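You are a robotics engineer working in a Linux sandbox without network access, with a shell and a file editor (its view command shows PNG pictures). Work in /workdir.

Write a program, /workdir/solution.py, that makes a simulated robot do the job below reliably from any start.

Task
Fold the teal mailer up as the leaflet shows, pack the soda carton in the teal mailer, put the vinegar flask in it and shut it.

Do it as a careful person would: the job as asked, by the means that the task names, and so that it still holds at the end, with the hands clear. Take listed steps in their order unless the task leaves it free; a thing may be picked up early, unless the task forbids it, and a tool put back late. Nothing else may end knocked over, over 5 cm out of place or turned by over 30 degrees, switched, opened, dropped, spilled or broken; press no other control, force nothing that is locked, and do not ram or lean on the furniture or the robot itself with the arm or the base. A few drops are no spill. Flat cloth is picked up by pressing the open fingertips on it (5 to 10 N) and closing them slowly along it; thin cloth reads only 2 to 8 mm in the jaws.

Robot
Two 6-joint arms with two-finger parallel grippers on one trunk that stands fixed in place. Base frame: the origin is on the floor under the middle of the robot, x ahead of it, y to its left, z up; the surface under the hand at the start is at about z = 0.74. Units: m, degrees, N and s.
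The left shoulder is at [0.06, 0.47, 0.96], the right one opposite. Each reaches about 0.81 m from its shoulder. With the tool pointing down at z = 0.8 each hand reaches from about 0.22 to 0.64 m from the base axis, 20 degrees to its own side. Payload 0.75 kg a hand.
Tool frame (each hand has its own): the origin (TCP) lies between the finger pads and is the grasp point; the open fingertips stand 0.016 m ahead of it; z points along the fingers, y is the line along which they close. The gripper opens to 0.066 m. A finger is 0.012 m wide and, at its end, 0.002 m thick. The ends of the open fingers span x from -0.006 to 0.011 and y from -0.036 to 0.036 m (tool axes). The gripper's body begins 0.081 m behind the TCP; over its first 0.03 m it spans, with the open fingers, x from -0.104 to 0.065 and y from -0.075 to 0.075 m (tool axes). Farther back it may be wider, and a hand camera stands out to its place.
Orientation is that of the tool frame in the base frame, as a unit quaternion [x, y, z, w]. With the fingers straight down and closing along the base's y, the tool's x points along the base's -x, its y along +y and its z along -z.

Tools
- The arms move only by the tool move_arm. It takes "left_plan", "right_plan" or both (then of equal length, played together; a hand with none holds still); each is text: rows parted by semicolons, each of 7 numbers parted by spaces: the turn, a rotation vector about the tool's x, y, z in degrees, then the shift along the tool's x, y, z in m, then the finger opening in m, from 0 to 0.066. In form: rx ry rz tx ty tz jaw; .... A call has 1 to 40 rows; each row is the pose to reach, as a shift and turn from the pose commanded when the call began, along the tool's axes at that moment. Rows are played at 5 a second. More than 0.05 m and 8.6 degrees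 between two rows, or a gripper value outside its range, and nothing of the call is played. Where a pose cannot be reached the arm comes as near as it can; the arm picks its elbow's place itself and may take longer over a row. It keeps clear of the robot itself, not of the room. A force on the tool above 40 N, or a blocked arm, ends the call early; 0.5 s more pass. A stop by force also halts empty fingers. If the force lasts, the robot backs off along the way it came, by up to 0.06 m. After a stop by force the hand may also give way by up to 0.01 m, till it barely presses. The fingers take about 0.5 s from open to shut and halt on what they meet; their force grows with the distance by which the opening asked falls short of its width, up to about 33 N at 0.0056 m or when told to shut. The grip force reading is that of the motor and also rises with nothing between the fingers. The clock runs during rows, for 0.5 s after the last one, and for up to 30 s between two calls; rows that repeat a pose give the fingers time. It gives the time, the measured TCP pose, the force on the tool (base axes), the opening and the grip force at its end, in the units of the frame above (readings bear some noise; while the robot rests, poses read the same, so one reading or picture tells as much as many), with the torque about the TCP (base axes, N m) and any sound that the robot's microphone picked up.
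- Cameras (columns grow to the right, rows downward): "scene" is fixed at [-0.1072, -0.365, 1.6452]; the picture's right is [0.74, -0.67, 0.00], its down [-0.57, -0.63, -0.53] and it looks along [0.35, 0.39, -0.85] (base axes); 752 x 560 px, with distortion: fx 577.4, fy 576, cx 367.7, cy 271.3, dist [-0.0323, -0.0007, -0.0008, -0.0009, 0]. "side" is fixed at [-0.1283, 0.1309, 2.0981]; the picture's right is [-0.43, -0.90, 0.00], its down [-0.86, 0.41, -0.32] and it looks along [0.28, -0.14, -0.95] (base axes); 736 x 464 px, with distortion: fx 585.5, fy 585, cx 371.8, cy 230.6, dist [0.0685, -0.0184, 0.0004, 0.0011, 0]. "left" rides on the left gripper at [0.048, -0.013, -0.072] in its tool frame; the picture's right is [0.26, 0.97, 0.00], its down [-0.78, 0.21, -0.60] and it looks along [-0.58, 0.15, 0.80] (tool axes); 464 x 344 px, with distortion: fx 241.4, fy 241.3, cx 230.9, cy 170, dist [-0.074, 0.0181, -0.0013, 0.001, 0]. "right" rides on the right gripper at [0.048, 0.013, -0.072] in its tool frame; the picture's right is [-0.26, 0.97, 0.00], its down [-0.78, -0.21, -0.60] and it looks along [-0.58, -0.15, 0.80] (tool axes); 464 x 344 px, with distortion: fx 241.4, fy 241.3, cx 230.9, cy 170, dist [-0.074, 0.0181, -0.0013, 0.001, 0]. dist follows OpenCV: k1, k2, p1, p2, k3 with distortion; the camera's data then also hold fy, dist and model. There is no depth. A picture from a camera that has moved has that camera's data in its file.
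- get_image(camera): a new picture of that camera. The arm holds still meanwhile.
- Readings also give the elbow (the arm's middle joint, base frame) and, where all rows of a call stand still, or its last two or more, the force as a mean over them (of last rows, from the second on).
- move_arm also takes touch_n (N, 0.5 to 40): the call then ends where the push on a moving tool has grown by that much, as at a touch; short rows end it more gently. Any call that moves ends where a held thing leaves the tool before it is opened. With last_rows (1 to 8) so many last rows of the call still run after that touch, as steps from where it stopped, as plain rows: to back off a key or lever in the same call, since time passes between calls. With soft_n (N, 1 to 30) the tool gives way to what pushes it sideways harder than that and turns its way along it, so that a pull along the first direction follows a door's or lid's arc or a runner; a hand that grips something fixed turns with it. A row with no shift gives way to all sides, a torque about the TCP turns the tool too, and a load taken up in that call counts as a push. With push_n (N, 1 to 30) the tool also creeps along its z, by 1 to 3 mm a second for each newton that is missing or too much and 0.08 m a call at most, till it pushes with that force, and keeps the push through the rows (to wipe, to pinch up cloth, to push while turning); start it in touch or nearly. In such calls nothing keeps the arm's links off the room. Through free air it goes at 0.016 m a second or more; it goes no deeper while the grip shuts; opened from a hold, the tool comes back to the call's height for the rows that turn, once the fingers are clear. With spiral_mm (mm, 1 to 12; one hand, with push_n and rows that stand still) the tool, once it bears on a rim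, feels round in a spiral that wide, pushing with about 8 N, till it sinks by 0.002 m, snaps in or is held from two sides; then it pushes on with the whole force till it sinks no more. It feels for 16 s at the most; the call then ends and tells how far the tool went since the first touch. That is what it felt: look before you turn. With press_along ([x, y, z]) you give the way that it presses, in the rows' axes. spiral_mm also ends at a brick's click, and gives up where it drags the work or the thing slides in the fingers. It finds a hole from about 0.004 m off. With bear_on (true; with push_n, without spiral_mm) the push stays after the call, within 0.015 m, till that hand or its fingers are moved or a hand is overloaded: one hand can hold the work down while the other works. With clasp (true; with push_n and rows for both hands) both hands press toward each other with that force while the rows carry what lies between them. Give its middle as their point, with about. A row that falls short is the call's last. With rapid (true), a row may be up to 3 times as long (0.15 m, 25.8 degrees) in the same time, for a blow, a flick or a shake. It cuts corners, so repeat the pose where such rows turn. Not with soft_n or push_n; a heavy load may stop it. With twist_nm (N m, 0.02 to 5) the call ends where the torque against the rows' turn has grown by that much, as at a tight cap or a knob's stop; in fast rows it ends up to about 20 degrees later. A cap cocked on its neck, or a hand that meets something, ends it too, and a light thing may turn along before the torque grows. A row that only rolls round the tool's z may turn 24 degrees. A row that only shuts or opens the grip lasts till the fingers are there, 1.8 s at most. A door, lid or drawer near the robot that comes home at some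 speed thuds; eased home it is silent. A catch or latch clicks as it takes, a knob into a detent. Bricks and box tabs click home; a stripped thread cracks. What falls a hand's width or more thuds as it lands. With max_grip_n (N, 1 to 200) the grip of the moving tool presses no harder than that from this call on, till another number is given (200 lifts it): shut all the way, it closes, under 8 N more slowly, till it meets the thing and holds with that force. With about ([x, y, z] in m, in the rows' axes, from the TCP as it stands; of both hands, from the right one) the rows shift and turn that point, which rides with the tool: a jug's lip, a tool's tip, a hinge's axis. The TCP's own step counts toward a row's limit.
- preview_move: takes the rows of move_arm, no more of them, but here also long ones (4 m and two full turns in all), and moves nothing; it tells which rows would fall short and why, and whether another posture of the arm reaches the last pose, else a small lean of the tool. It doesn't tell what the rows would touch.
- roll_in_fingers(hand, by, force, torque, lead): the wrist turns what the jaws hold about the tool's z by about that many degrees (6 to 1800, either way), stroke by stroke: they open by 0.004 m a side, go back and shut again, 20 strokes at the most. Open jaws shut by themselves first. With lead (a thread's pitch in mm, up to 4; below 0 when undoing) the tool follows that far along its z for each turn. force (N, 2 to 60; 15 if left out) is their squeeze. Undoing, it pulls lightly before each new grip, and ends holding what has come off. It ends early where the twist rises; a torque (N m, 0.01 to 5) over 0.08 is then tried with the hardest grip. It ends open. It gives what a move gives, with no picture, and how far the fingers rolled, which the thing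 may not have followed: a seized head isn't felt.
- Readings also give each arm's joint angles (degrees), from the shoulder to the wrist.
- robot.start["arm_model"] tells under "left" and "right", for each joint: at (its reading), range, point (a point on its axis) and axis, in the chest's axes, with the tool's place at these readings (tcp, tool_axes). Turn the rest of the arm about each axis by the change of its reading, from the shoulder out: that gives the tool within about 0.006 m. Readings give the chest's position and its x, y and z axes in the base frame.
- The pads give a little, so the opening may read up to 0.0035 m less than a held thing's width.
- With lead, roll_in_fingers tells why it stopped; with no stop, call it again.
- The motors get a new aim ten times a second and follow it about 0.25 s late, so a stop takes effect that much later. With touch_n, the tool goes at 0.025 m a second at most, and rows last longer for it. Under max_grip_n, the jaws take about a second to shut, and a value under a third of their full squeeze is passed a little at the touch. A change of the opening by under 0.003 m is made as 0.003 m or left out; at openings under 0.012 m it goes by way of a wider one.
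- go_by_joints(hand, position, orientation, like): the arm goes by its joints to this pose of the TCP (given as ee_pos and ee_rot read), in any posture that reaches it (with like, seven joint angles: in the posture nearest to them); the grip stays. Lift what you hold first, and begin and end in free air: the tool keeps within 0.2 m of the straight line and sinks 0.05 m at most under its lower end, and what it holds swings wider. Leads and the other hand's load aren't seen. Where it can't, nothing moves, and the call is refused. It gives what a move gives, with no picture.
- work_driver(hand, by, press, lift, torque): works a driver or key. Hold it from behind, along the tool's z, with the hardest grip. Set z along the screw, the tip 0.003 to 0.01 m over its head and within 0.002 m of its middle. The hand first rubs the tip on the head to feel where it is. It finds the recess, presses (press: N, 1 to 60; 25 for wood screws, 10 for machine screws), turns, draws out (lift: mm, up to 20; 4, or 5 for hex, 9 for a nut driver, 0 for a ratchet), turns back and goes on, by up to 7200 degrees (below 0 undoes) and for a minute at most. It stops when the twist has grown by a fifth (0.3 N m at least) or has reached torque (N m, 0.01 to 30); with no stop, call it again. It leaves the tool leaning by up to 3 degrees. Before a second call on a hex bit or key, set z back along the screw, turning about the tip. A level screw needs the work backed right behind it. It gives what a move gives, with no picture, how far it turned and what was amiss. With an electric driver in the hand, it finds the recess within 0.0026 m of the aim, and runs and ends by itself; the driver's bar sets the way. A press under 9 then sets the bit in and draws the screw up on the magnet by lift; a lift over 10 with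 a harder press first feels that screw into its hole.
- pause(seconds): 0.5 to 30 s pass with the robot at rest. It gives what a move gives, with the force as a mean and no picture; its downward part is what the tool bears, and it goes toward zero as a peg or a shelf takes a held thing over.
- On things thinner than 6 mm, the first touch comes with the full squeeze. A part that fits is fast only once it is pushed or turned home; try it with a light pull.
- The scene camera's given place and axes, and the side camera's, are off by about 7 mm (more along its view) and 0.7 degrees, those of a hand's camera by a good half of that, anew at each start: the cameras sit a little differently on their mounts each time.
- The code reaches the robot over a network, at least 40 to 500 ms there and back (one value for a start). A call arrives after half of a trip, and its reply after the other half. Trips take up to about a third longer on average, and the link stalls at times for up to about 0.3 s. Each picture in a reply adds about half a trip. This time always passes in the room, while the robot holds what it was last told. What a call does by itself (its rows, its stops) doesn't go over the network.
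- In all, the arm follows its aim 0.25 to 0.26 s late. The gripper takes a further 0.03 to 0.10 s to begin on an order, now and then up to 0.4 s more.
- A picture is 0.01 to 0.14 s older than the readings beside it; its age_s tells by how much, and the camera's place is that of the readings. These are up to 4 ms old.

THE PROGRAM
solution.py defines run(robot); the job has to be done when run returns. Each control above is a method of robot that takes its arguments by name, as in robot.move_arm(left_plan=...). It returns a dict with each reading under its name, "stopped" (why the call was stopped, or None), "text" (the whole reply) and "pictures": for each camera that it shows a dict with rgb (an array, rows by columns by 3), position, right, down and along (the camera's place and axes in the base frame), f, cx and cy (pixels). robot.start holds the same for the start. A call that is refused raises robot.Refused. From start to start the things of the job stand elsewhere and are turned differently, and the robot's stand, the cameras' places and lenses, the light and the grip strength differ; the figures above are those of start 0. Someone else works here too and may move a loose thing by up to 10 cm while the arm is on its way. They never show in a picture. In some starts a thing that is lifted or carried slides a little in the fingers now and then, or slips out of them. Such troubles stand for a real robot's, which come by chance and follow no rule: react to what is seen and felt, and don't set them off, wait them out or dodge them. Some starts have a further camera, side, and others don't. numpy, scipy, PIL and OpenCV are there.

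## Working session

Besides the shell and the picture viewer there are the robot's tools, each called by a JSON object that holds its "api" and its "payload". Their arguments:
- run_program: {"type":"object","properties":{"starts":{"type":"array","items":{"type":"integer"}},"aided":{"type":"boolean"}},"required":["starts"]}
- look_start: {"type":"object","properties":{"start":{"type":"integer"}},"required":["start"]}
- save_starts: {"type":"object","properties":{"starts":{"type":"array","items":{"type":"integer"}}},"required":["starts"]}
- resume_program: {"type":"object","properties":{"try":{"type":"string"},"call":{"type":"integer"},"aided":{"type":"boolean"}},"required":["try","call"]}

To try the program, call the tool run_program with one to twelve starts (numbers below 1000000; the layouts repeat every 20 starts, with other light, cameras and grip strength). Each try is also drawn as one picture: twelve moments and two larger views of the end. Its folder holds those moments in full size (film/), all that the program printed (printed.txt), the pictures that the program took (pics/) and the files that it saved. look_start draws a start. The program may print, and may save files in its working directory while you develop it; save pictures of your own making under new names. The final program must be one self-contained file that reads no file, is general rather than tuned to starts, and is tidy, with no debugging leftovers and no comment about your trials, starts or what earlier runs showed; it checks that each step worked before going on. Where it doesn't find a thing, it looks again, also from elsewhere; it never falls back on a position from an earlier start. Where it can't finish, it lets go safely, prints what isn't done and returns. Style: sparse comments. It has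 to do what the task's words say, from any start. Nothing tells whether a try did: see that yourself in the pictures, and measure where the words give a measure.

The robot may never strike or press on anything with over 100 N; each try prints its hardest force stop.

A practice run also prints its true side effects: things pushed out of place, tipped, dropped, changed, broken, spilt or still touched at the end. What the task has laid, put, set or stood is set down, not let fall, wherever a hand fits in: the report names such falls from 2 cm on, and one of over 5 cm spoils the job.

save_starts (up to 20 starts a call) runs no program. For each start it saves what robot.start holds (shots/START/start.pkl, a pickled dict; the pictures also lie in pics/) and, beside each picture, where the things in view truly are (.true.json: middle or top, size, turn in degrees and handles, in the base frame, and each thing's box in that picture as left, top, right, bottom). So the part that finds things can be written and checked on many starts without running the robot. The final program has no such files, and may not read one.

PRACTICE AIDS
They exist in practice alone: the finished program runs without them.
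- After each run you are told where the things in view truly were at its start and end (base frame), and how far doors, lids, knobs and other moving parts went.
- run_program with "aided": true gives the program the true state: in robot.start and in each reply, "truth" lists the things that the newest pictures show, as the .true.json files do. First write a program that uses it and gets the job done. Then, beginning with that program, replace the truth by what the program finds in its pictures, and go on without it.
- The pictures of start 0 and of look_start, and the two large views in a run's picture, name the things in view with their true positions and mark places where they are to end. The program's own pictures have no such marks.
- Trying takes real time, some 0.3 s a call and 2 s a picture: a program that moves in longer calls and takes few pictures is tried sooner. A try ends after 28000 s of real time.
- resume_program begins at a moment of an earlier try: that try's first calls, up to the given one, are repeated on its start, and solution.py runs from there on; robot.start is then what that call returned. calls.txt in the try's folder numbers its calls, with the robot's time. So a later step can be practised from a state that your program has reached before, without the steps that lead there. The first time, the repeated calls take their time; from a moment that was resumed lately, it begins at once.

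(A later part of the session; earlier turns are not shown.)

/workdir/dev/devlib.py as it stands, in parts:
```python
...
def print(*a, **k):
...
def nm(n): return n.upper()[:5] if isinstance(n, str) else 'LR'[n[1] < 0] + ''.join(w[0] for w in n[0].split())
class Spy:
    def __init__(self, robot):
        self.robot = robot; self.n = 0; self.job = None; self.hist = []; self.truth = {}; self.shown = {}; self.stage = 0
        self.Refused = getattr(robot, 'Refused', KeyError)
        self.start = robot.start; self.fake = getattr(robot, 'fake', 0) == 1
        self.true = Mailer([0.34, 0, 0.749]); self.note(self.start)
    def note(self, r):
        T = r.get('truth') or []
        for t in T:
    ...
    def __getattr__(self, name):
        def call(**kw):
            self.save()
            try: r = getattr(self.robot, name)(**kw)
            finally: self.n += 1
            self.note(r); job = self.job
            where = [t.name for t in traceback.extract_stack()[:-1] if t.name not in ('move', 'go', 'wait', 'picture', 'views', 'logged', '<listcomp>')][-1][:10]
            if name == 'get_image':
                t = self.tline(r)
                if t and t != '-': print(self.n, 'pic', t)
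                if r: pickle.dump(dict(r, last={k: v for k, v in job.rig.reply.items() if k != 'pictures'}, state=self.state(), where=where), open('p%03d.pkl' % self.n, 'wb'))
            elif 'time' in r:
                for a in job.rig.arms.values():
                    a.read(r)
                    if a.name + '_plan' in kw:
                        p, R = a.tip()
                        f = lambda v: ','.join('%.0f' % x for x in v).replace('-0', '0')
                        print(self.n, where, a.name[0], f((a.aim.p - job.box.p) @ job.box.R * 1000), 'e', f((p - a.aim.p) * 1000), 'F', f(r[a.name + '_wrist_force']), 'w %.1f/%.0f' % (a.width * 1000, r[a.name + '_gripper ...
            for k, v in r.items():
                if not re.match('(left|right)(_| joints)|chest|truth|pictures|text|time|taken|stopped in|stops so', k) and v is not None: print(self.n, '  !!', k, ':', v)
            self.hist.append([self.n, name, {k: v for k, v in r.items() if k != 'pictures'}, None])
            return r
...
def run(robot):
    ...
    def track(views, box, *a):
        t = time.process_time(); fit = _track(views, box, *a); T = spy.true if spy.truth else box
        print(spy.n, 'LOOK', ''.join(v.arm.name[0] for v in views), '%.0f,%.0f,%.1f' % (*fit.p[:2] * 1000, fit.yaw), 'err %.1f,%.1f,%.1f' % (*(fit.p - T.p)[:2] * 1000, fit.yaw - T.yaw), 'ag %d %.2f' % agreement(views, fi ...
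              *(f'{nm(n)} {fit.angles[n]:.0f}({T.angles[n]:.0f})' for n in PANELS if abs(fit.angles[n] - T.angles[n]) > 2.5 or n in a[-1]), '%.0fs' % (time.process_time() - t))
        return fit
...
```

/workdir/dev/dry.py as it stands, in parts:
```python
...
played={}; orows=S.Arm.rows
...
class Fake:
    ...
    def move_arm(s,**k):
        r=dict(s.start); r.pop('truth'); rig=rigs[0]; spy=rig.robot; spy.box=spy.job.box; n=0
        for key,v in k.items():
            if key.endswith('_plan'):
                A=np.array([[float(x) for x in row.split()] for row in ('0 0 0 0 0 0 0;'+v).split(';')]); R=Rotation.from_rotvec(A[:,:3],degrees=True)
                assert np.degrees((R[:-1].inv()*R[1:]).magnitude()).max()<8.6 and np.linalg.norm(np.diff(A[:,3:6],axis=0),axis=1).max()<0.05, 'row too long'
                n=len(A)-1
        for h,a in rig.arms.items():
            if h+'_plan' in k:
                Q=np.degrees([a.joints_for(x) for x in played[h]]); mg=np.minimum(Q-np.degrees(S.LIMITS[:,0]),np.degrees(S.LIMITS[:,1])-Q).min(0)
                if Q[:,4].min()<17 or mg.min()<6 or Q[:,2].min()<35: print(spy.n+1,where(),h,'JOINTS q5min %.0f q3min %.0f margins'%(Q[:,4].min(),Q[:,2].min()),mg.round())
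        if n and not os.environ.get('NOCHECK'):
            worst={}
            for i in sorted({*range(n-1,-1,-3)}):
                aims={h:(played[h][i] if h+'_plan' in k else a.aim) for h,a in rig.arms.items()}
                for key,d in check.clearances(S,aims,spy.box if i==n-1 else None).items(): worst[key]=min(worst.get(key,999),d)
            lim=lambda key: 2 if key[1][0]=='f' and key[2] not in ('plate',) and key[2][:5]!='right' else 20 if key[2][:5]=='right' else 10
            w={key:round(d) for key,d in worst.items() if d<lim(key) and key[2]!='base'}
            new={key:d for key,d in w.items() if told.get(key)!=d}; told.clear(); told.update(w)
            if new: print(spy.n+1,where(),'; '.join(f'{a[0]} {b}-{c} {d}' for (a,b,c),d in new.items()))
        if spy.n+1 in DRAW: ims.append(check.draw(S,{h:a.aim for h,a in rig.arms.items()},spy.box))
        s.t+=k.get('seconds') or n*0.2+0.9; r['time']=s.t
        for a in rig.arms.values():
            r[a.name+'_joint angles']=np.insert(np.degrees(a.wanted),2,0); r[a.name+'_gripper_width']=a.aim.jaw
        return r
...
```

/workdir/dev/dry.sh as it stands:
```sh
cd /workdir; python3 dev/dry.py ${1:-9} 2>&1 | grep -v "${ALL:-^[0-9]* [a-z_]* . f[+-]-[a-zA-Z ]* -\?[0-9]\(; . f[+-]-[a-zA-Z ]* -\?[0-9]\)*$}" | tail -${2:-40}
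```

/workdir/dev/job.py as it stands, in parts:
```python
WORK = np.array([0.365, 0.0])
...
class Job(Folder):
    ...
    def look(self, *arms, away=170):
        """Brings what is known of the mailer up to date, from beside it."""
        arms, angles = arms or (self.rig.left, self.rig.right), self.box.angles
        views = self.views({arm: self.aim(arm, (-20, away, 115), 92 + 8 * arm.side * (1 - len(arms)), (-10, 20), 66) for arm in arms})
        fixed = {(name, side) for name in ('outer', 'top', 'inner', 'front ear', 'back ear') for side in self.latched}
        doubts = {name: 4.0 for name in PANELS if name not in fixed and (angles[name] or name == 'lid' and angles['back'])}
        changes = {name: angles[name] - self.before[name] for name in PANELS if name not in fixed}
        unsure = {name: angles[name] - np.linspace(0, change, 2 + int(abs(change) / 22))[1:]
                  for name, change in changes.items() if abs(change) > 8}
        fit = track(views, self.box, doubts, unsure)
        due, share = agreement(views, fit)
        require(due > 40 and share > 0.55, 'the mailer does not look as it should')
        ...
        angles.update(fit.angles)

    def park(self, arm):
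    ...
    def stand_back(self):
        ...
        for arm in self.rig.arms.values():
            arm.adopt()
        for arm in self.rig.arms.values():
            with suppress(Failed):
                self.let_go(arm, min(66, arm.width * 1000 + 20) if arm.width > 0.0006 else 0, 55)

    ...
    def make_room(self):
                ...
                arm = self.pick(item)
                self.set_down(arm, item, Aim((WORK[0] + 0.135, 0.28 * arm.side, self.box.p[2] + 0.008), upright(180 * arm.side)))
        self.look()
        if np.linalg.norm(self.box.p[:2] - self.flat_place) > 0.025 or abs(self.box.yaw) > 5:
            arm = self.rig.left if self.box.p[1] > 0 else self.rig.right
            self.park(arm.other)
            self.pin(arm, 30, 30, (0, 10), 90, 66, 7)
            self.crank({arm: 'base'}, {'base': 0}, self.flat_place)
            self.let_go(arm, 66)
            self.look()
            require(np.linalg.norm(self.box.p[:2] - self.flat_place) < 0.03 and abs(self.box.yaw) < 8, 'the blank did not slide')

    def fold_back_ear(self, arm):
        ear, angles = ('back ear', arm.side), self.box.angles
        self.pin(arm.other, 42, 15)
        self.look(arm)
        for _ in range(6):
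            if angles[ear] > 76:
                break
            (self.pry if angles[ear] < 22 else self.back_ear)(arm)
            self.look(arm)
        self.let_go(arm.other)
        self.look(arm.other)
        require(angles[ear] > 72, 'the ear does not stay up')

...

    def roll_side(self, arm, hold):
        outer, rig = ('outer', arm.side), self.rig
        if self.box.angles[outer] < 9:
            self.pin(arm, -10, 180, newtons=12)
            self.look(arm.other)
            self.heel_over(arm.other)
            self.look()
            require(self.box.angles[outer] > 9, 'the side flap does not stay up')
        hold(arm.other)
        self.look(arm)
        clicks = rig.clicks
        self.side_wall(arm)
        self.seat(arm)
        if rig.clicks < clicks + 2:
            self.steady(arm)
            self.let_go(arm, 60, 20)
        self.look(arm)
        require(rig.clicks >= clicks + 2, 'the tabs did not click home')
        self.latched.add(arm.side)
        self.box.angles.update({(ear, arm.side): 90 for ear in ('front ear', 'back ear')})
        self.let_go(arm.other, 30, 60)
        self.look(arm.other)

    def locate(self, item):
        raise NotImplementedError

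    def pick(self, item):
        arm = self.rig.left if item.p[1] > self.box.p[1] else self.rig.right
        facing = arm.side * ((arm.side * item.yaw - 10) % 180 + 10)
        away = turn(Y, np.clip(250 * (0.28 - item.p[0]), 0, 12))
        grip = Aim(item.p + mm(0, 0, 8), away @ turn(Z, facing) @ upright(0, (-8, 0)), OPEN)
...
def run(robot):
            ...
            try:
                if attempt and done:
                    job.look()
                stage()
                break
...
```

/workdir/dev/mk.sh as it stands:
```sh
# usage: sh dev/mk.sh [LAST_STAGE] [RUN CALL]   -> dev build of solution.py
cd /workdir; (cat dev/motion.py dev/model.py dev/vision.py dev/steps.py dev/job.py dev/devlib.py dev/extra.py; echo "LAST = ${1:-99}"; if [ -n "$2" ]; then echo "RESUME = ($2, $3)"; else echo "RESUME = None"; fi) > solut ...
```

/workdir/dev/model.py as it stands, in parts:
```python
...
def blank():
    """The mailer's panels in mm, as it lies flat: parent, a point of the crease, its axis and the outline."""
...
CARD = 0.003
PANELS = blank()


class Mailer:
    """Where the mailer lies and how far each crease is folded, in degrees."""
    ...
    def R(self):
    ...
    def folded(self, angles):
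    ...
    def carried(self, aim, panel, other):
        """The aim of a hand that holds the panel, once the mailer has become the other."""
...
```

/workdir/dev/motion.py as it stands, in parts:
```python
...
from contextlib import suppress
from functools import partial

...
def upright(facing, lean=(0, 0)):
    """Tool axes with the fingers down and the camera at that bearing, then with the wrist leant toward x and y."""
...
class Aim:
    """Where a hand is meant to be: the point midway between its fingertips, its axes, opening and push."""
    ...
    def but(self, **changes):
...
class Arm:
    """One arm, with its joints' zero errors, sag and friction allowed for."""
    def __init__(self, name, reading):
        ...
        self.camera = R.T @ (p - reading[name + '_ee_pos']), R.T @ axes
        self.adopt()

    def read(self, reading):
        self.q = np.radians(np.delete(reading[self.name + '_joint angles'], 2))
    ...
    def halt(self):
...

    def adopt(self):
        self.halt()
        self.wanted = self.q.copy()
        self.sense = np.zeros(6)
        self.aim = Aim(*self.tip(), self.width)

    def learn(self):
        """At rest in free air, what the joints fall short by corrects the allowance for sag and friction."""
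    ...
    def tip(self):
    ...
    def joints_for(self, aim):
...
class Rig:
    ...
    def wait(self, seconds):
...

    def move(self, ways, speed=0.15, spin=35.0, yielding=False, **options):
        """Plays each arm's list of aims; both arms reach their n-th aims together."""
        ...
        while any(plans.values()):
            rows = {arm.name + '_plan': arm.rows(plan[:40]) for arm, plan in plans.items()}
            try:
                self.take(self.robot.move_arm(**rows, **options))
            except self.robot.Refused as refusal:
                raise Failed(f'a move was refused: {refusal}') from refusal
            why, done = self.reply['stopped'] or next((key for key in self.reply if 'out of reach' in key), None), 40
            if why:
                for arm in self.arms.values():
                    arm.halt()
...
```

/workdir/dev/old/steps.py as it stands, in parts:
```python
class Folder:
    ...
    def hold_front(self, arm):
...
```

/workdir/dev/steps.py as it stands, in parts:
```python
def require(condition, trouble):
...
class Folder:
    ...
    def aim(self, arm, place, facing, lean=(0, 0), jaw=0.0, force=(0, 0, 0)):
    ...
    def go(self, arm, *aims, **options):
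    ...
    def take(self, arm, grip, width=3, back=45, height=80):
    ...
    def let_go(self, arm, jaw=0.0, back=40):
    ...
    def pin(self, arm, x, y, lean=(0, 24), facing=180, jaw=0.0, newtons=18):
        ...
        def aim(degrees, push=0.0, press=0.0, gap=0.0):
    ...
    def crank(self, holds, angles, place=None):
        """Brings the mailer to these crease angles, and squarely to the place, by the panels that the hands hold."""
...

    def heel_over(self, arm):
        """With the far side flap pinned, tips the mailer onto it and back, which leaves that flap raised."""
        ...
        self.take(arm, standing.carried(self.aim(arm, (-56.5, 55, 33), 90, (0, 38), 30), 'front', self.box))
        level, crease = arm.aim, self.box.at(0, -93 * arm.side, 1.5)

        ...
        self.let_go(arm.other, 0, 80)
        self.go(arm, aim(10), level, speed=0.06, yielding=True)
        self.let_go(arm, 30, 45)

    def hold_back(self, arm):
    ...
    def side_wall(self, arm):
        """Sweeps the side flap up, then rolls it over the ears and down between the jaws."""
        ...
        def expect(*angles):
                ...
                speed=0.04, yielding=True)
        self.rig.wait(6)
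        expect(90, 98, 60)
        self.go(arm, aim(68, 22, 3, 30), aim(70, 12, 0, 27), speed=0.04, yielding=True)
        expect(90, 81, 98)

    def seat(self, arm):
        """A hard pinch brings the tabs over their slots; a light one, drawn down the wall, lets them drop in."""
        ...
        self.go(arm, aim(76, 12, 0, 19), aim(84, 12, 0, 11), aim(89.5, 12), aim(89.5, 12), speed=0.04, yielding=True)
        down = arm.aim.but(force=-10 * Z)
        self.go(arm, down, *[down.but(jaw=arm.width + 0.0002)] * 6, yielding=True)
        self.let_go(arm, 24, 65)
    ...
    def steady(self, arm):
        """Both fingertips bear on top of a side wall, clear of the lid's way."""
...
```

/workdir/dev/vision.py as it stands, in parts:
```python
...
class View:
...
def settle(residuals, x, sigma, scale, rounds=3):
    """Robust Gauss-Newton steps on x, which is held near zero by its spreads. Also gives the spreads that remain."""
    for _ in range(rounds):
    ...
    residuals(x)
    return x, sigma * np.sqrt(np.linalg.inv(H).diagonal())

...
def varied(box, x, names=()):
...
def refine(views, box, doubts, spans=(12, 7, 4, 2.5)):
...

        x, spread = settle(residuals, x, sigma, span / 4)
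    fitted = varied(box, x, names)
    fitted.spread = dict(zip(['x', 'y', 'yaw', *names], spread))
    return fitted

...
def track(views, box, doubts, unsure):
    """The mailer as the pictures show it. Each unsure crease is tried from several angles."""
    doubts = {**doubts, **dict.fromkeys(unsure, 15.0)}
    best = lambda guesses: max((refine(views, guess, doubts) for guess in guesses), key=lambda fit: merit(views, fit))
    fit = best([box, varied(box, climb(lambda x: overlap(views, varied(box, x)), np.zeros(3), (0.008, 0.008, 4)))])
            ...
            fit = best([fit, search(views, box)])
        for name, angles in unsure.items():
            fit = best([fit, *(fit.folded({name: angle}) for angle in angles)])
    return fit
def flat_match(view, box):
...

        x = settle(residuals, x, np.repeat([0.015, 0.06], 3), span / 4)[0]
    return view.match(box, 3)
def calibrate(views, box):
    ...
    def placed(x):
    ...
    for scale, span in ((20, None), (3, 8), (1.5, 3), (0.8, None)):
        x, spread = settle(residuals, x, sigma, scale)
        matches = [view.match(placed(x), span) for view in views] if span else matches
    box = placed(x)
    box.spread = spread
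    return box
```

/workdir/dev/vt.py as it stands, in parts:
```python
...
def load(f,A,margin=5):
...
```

View /tmp/a.png

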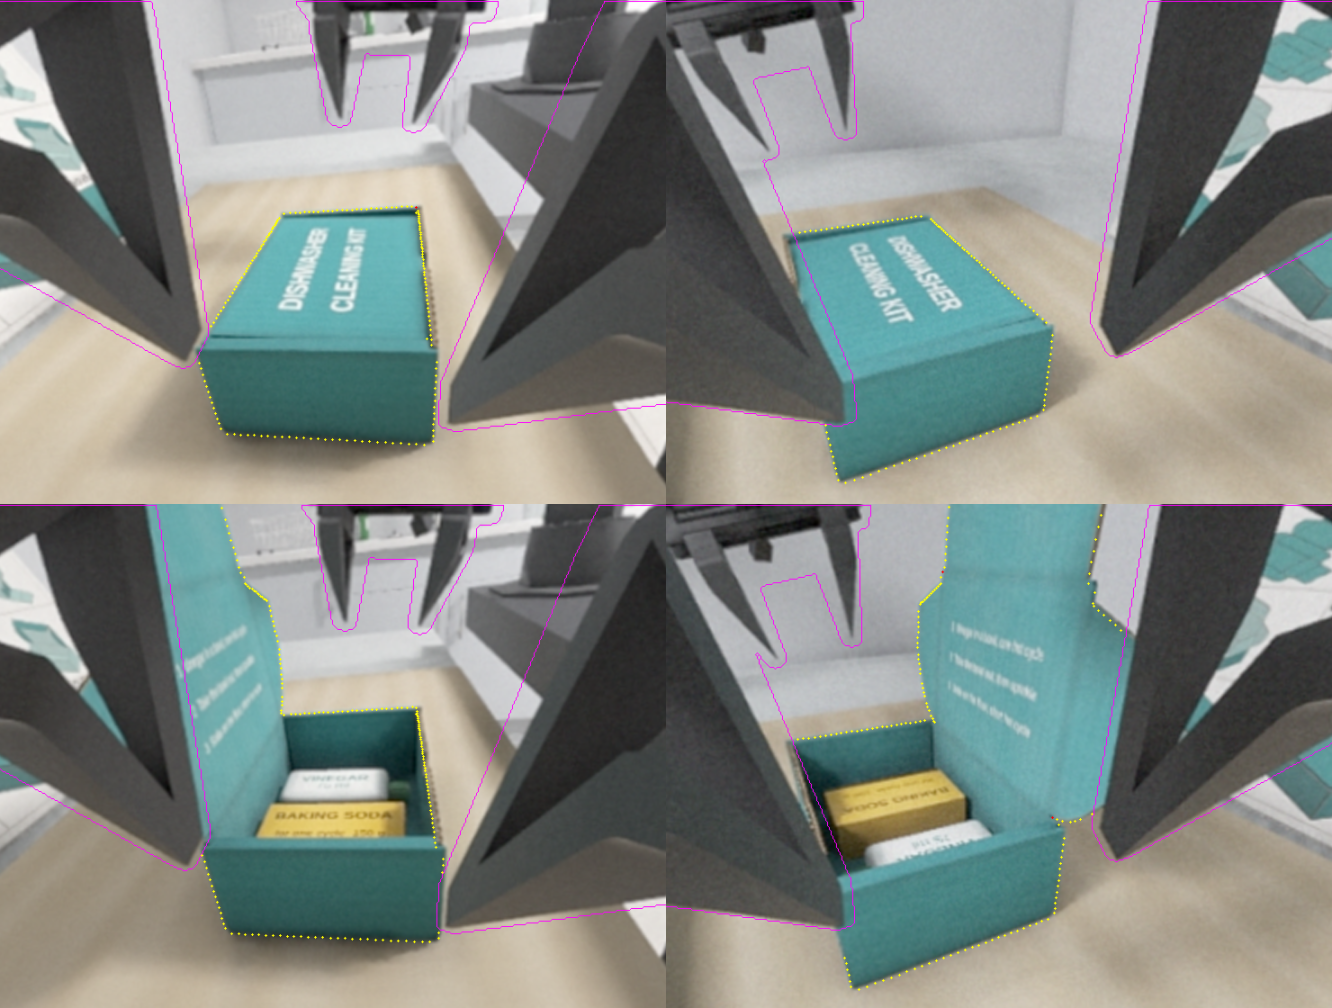

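```bash
cd /workdir; python3 - <<'E'
def sub(f,*pairs):
    s=open(f).read()
    for a,b in pairs:
        assert s.count(a)==1,(f,a,s.count(a)); s=s.replace(a,b)
    open(f,'w').write(s)
open('dev/sub.py','w').write('''def sub(f,*pairs):
    f='/workdir/dev/'+f+'.py'; s=open(f).read()
    for a,b in zip(pairs[::2],pairs[1::2]):
        assert s.count(a)==1,(f,a,s.count(a)); s=s.replace(a,b)
    open(f,'w').write(s)
def swap(f,start,end,new):
    f='/workdir/dev/'+f+'.py'; s=open(f).read(); assert s.count(start)==1,(start,s.count(start))
    a=s.index(start); b=s.index(end,a+1) if end else len(s)
    open(f,'w').write(s[:a]+new+s[b:])
''')
exec(open('dev/sub.py').read())
sub('motion','''        self.adopt()

    def read''','''        self.wanted, self.sense = self.q, np.zeros(6)
        self.aim = Aim(*self.tip(), self.width)
        self.halt()

    def read''','''    def adopt(self):
        self.halt()
        self.wanted = self.q.copy()
        self.sense = np.zeros(6)
        self.aim = Aim(*self.tip(), self.width)

''','','''            rows = {arm.name + '_plan': arm.rows(plan[:40]) for arm, plan in plans.items()}
''','''            after = {arm: copy(arm) for arm in plans}
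            rows = {arm.name + '_plan': after[arm].rows(plan[:40]) for arm, plan in plans.items()}
''','''from refusal
''','''from refusal
            for arm, moved in after.items():
                arm.aim, arm.wanted, arm.commanded, arm.sense = moved.aim, moved.wanted, moved.commanded, moved.sense
''','from functools','from copy import copy\nfrom functools')
sub('vision','''Each unsure crease is tried from several angles."""
    doubts = {**doubts, **dict.fromkeys(unsure, 15.0)}
''','''Each group of unsure creases is tried in several states."""
    doubts = {**doubts, **{name: 15.0 for states in unsure for name in states[0]}}
''','''        for name, angles in unsure.items():
            fit = best([fit, *(fit.folded({name: angle}) for angle in angles)])''','''        for states in unsure:
            fit = best([fit, *map(fit.folded, states)])''','''        x, spread = settle(residuals, x, sigma, span / 4)
    fitted = varied(box, x, names)
    fitted.spread = dict(zip(['x', 'y', 'yaw', *names], spread))
    return fitted''','''        x = settle(residuals, x, sigma, span / 4)
    return varied(box, x, names)''','span / 4)[0]','span / 4)','x, spread = settle(residuals, x, sigma, scale)','x = settle(residuals, x, sigma, scale)','''    box = placed(x)
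    box.spread = spread
    return box''','    return placed(x)','return x, sigma * np.sqrt(np.linalg.inv(H).diagonal())','return x',' Also gives the spreads that remain.','')
sub('model','PANELS = blank()\n',"""PANELS = blank()
WALL = 'outer', 'top', 'inner'
LATCHED = {'outer': 90, 'top': 84, 'inner': 96, 'front ear': 90, 'back ear': 90}
""")
swap('steps','    def heel_over(','        level, crease','''    def hold_front(self, arm, y=0, lean=0):
        standing = self.box.folded({'front': 90})
        self.take(arm, standing.carried(self.aim(arm, (-56.5, y, 39), 90, (0, lean), 30), 'front', self.box))

    def heel_over(self, arm):
        """With the far side flap pinned, tips the mailer onto it and back, which leaves that flap raised."""
''')
sub('steps','''        self.rig.wait(6)
        expect(90, 98, 60)
        self.go(arm, aim(68, 22, 3, 30), aim(70, 12, 0, 27), speed=0.04, yielding=True)
''','''        expect(90, 98, 60)
        self.go(arm, aim(68, 22, 3, 30), aim(70, 12, 0, 27), speed=0.04, yielding=True)
        self.rig.wait(6)
''','''        down = arm.aim.but(force=-10 * Z)
''','''        for _ in range(3):
            if arm.width > 0.0098:
                self.go(arm, aim(91, 15), aim(89.5, 12), yielding=True)
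        down = arm.aim.but(force=-10 * Z)
''')
swap('job','        changes = {name','        fit = track','''        groups = [[name] for name in PANELS if name[0] not in WALL] + [[(name, side) for name in WALL] for side in (1, -1)]
        unsure = [[{name: angles[name] + (self.before[name] - angles[name]) * part for name in group}
                   for part in np.linspace(0, 1, 2 + int(change / 22))[1:]]
                  for group in groups if group[0] not in fixed and (change := abs(angles[group[0]] - self.before[group[0]])) > 8]
''')
sub('job',"for name in ('outer', 'top', 'inner', 'front ear', 'back ear') for side","for name in LATCHED for side",'''            arm.adopt()
        for arm in self.rig.arms.values():
''','''            arm.aim = Aim(*arm.tip(), arm.aim.jaw)
''')
swap('job','        self.look()\n        if np.linalg.norm(self.box.p[:2] - self.flat_place)','    def fold_back_ear','''        self.look()

    def centre(self, place):
        """Slides the mailer to where the hands have room, if it is not there."""
        off = lambda: max(np.linalg.norm(self.box.p[:2] - place) / 0.025, abs(self.box.yaw) / 6)
        if off() > 1:
            arm = self.rig.left if self.box.p[1] > 0 else self.rig.right
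            self.park(arm.other)
            if self.box.angles['front'] > 42:
                self.hold_front(arm)
                self.crank({arm: 'front'}, {'base': 0}, place)
                self.let_go(arm, 30, 45)
            else:
                self.pin(arm, 0, 20, (0, 10), 90, 66, 7)
                self.crank({arm: 'base'}, {'base': 0}, place)
                self.let_go(arm, 66)
            self.look()
            require(off() < 1.3, 'the mailer did not slide into place')

''')
swap('job','    def roll_side(','    def locate','''    def roll_side(self, arm, hold):
        outer, rig = ('outer', arm.side), self.rig
        if self.box.angles[outer] < 9:
            self.park(arm)
            self.hold_front(arm.other, 38, 38)
            self.crank({arm.other: 'front'}, {'base': 0}, WORK - (0, 0.02 * arm.side))
            self.look(arm, away=200)
            self.pin(arm, -10, 180, newtons=12)
            self.heel_over(arm.other)
            self.crank({arm.other: 'front'}, {'base': 0}, WORK)
            self.let_go(arm.other, 30, 45)
            self.look()
            require(self.box.angles[outer] > 9, 'the side flap does not stay up')
        if arm.side not in self.latched:
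            hold(arm.other)
            self.look(arm)
            clicks = rig.clicks
            self.side_wall(arm)
            self.seat(arm)
            if rig.clicks < clicks + 2:
                self.steady(arm)
                self.let_go(arm, 60, 20)
            require(rig.clicks >= clicks + 2, 'the tabs did not click home')
            self.latched.add(arm.side)
            self.box.angles.update({(name, arm.side): angle for name, angle in LATCHED.items()})
            self.look(arm)
            self.let_go(arm.other, 30, 60)
            self.look()

''')
sub('steps','''        self.go(arm, aim(10), level, speed=0.06, yielding=True)
        self.let_go(arm, 30, 45)
''','''        self.go(arm, aim(10), level, speed=0.06, yielding=True)
''')
sub('job','''                if attempt and done:
                    job.look()
''','''                if done > 1:
                    job.look()
                    job.centre(WORK if job.box.angles['front'] > 42 else job.flat_place)
''','''        self.let_go(arm.other)
        self.look(arm.other)
''','''        self.let_go(arm.other)
''','''upright(180 * arm.side)))
        self.look()
''','''upright(180 * arm.side)))
''','''            self.let_go(arm.other, 30, 60)
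            self.look()
''','''            self.let_go(arm.other, 30, 60)
''')
E
sh dev/mk.sh; for n in 0 3; do sh dev/dry.sh $n 30; done; python3 - <<'E'
import json,glob
for n in range(20):
    T={t['name']:t for f in glob.glob(f'/workdir/shots/{n}/pics/*.true.json') for t in json.load(open(f))['things']}
    print(n,*[('%s %.3f %.3f %d'%(k[:4],*T[k]['centre'][:2],T[k]['yaw']) if k in T else '-') for k in ('teal mailer','soda carton','vinegar flask')])
E
```

```text
    try: _run(spy)
         ~~~~^^^^^
  File "/workdir/solution.py", line 1140, in run
    stage()
    ~~~~~^^
  File "/workdir/solution.py", line 1241, in logged
    stage()
    ~~~~~^^
  File "/workdir/solution.py", line 1024, in fold_front
    self.front_wall(arm)
    ~~~~~~~~~~~~~~~^^^^^
  File "/workdir/solution.py", line 711, in front_wall
    self.reach(arm, aim(45, 85))
    ~~~~~~~~~~^^^^^^^^^^^^^^^^^^
  File "/workdir/solution.py", line 625, in reach
    self.go(arm, *arm.over(aim, self.box.at(0, 0, height)[2]))
    ~~~~~~~^^^^^^^^^^^^^^^^^^^^^^^^^^^^^^^^^^^^^^^^^^^^^^^^^^^
  File "/workdir/solution.py", line 622, in go
    self.rig.move({arm: aims}, **options)
    ~~~~~~~~~~~~~^^^^^^^^^^^^^^^^^^^^^^^^
  File "/workdir/solution.py", line 235, in move
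    self.take(self.robot.move_arm(**rows, **options))
              ~~~~~~~~~~~~~~~~~~~^^^^^^^^^^^^^^^^^^^
  File "/workdir/solution.py", line 1194, in call
    try: r = getattr(self.robot, name)(**kw)
             ~~~~~~~~~~~~~~~~~~~~~~~~~^^^^^^
  File "/workdir/dev/dry.py", line 23, in move_arm
    assert np.degrees((R[:-1].inv()*R[1:]).magnitude()).max()<8.6 and np.linalg.norm(np.diff(A[:,3:6],axis=0),axis=1).max()<0.05, 'row too long'
           ^^^^^^^^^^^^^^^^^^^^^^^^^^^^^^^^^^^^^^^^^^^^^^^^^^^^^^^^^^^^^^^^^^^^^^^^^^^^^^^^^^^^^^^^^^^^^^^^^^^^^^^^^^^^^^^^^^^^^
AssertionError: row too long
    try: _run(spy)
         ~~~~^^^^^
  File "/workdir/solution.py", line 1140, in run
    stage()
    ~~~~~^^
  File "/workdir/solution.py", line 1241, in logged
    stage()
    ~~~~~^^
  File "/workdir/solution.py", line 1024, in fold_front
    self.front_wall(arm)
    ~~~~~~~~~~~~~~~^^^^^
  File "/workdir/solution.py", line 711, in front_wall
    self.reach(arm, aim(45, 85))
    ~~~~~~~~~~^^^^^^^^^^^^^^^^^^
  File "/workdir/solution.py", line 625, in reach
    self.go(arm, *arm.over(aim, self.box.at(0, 0, height)[2]))
    ~~~~~~~^^^^^^^^^^^^^^^^^^^^^^^^^^^^^^^^^^^^^^^^^^^^^^^^^^^
  File "/workdir/solution.py", line 622, in go
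    self.rig.move({arm: aims}, **options)
    ~~~~~~~~~~~~~^^^^^^^^^^^^^^^^^^^^^^^^
  File "/workdir/solution.py", line 235, in move
    self.take(self.robot.move_arm(**rows, **options))
              ~~~~~~~~~~~~~~~~~~~^^^^^^^^^^^^^^^^^^^
  File "/workdir/solution.py", line 1194, in call
    try: r = getattr(self.robot, name)(**kw)
             ~~~~~~~~~~~~~~~~~~~~~~~~~^^^^^^
  File "/workdir/dev/dry.py", line 23, in move_arm
    assert np.degrees((R[:-1].inv()*R[1:]).magnitude()).max()<8.6 and np.linalg.norm(np.diff(A[:,3:6],axis=0),axis=1).max()<0.05, 'row too long'
           ^^^^^^^^^^^^^^^^^^^^^^^^^^^^^^^^^^^^^^^^^^^^^^^^^^^^^^^^^^^^^^^^^^^^^^^^^^^^^^^^^^^^^^^^^^^^^^^^^^^^^^^^^^^^^^^^^^^^^
AssertionError: row too long
0 teal 0.292 0.030 -90 soda 0.244 0.327 52 vine 0.280 -0.332 -28
1 teal 0.342 0.030 -90 soda 0.341 0.353 -56 vine 0.408 -0.262 -134
2 teal 0.342 -0.020 -90 soda 0.390 0.328 -5 vine 0.429 -0.343 -8
3 teal 0.342 0.080 -90 soda 0.439 0.368 65 vine 0.309 -0.242 150
4 teal 0.342 0.030 -90 soda 0.285 0.327 -69 vine 0.438 -0.312 46
5 teal 0.342 0.030 -90 soda 0.320 0.354 16 vine 0.323 -0.307 147
6 teal 0.342 0.030 -90 soda 0.426 0.302 19 vine 0.285 -0.317 -117
7 teal 0.292 -0.070 -90 soda 0.382 0.296 -177 vine 0.409 -0.375 122
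8 teal 0.342 -0.020 -90 soda 0.360 0.350 -133 vine 0.359 -0.359 10
9 teal 0.342 -0.020 -90 soda 0.420 0.328 124 vine 0.389 -0.374 -18
10 teal 0.292 0.030 -90 soda 0.418 0.327 179 vine 0.392 -0.289 32
11 teal 0.342 0.030 -90 soda 0.284 0.327 -105 vine 0.436 -0.328 -14
12 teal 0.342 0.030 -90 soda 0.331 0.310 109 vine 0.321 -0.309 -18
13 teal 0.342 0.030 -90 soda 0.287 0.312 -122 vine 0.345 -0.335 -177
14 teal 0.337 -0.011 -90 soda 0.356 0.320 -136 vine 0.418 -0.371 95
15 teal 0.342 0.080 -90 soda 0.356 0.421 107 vine 0.286 -0.267 -62
16 teal 0.340 -0.028 -90 soda 0.389 0.356 -154 vine 0.458 -0.372 -87
17 teal 0.342 0.030 -90 soda 0.335 0.347 -104 vine 0.334 -0.272 -74
18 teal 0.340 0.056 -90 soda 0.335 0.333 31 vine 0.299 -0.216 -179
19 teal 0.342 0.080 -90 soda 0.349 0.401 73 vine 0.290 -0.262 104
```

```bash
cd /workdir; sed -i 's/spin=35.0/spin=30.0/' dev/motion.py; sed -i 's/| tail -${2:-40}/| grep -v "^  " | tail -${2:-40}/' dev/dry.sh; sh dev/mk.sh; (sh dev/dry.sh 0 20 > /tmp/d0 &  sh dev/dry.sh 18 20 > /tmp/d1; wait); cat /tmp/d0 /tmp/d1 | cut -c1-150
```

```text
78 pin r rail-back earR 8
130 steady l rail-wingL 4; l f+-outerL 0; l f+-topL -1; l f+-innerL 1; l f--outerL 0; l f--topL -1; l f--innerL 1
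CRASH AssertionError: row too long / move_arm:23 / call:1194 / move:235 / go:622 / reach:625 / lean_lid:808 / fold_last_ear:1040 / logged:1241 / run:1
Traceback (most recent call last):
AssertionError: row too long
85 pin r rail-back earR 8
137 steady l rail-wingL 4; l f+-outerL 0; l f+-topL -1; l f+-innerL 1; l f--outerL 0; l f--topL -1; l f--innerL 1
195 steady r rail-wingR 7; r f+-outerR 0; r f+-topR -1; r f+-innerR 1; r f--outerR 0; r f--topR -1; r f--innerR 1
258 crank left JOINTS q5min 16 q3min 59 margins [115.  32.  46.  38.  53. 105.]
260 crank left JOINTS q5min 17 q3min 102 margins [115.  42.  65.  40.  79. 106.]
The mailer is folded, packed and shut.
dry ok 813 s 271 calls
```

```bash
cd /workdir; python3 - <<'E'
exec(open('dev/sub.py').read())
sub('dry',", 'row too long'",", f'row too long {key} {np.degrees((R[:-1].inv()*R[1:]).magnitude())} {np.linalg.norm(np.diff(A[:,3:6],axis=0),axis=1)*1000}'")
E
NOCHECK=1 sh dev/dry.sh 0 3 | cut -c1-600
```

```text
CRASH AssertionError: row too long right_plan [0.  8.7 5.4 5.4 5.4 5.4 5.4 5.4 5.2 5.2 5.2 5.2 5.2 5.2 5.2 5.8 5.8 5.8 5.8 5.8 5.8 0. ] [ 0.  15.2  6.3  6.3  6.
Traceback (most recent call last):
AssertionError: row too long right_plan [0.  8.7 5.4 5.4 5.4 5.4 5.4 5.4 5.2 5.2 5.2 5.2 5.2 5.2 5.2 5.8 5.8 5.8 5.8 5.8 5.8 0. ] [ 0.  15.2  6.3  6.3  6.2  6.2  6.2  6.1  6.1  6.1  6.1  6.   6.   5.9  5.9  6.9  6.9  6.9  6.8  6.8  6.7  0. ]
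```

```bash
cd /workdir; python3 - <<'E'
exec(open('dev/sub.py').read())
sub('motion','spin=30.0','spin=28.0','                self.take(self.robot.move_arm(**rows, **options))\n','                reply = self.robot.move_arm(**rows, **options)\n',
"""            why, done = self.reply['stopped'] or next((key for key in self.reply if""","""            self.take(reply)
            why, done = reply['stopped'] or next((key for key in reply if""")
sub('devlib','''                        p, R = a.tip()
''','''                        p, R = a.tip(); aim = PLAYED[a.name][-1]
''',"f((a.aim.p - job.box.p)","f((aim.p - job.box.p)","f((p - a.aim.p)","f((p - aim.p)",'class Spy:','''PLAYED = {}; _rows = Arm.rows
def _nrows(self, aims): PLAYED[self.name] = aims; return _rows(self, aims)
Arm.rows = _nrows
class Spy:''',"or n in a[-1]","or any(n in s[0] for s in a[-1])")
sub('dry',"r[a.name+'_joint angles']=np.insert(np.degrees(a.wanted),2,0); r[a.name+'_gripper_width']=a.aim.jaw","aim=played[a.name][-1] if a.name+'_plan' in k else a.aim; r[a.name+'_joint angles']=np.insert(np.degrees(a.joints_for(aim)),2,0); r[a.name+'_gripper_width']=aim.jaw")
E
cat > dev/sum.sh <<'E'
# summary of runs FROM..TO: calibration, troubles, end state
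cd /workdir; for n in $(seq $1 ${2:-$1}); do d=$(ls -d runs/$(printf %03d $n)_*); echo "## $d grip $(grep -m1 -o ' grip .* w [0-9.]*/[0-9]*' $d/log.txt | sed 's,.*/,,') calls $(tail -1 $d/calls.txt | cut -d' ' -f1,2)"; awk '/^[0-9]/{n=$1} / CAL /{print substr($0,1,75)} /^Trying|^Not done|^The mailer|^CRASH/{print n, substr($0,1,150)} /!!/&&!/click|left the tool/{print substr($0,1,130)}' $d/log.txt; done
E
sh dev/mk.sh; NOCHECK=1 sh dev/dry.sh 0 3 | cut -c1-200
```

```text
251 crank left JOINTS q5min 17 q3min 102 margins [115.  42.  65.  40.  79. 106.]
The mailer is folded, packed and shut.
dry ok 807 s 262 calls
```

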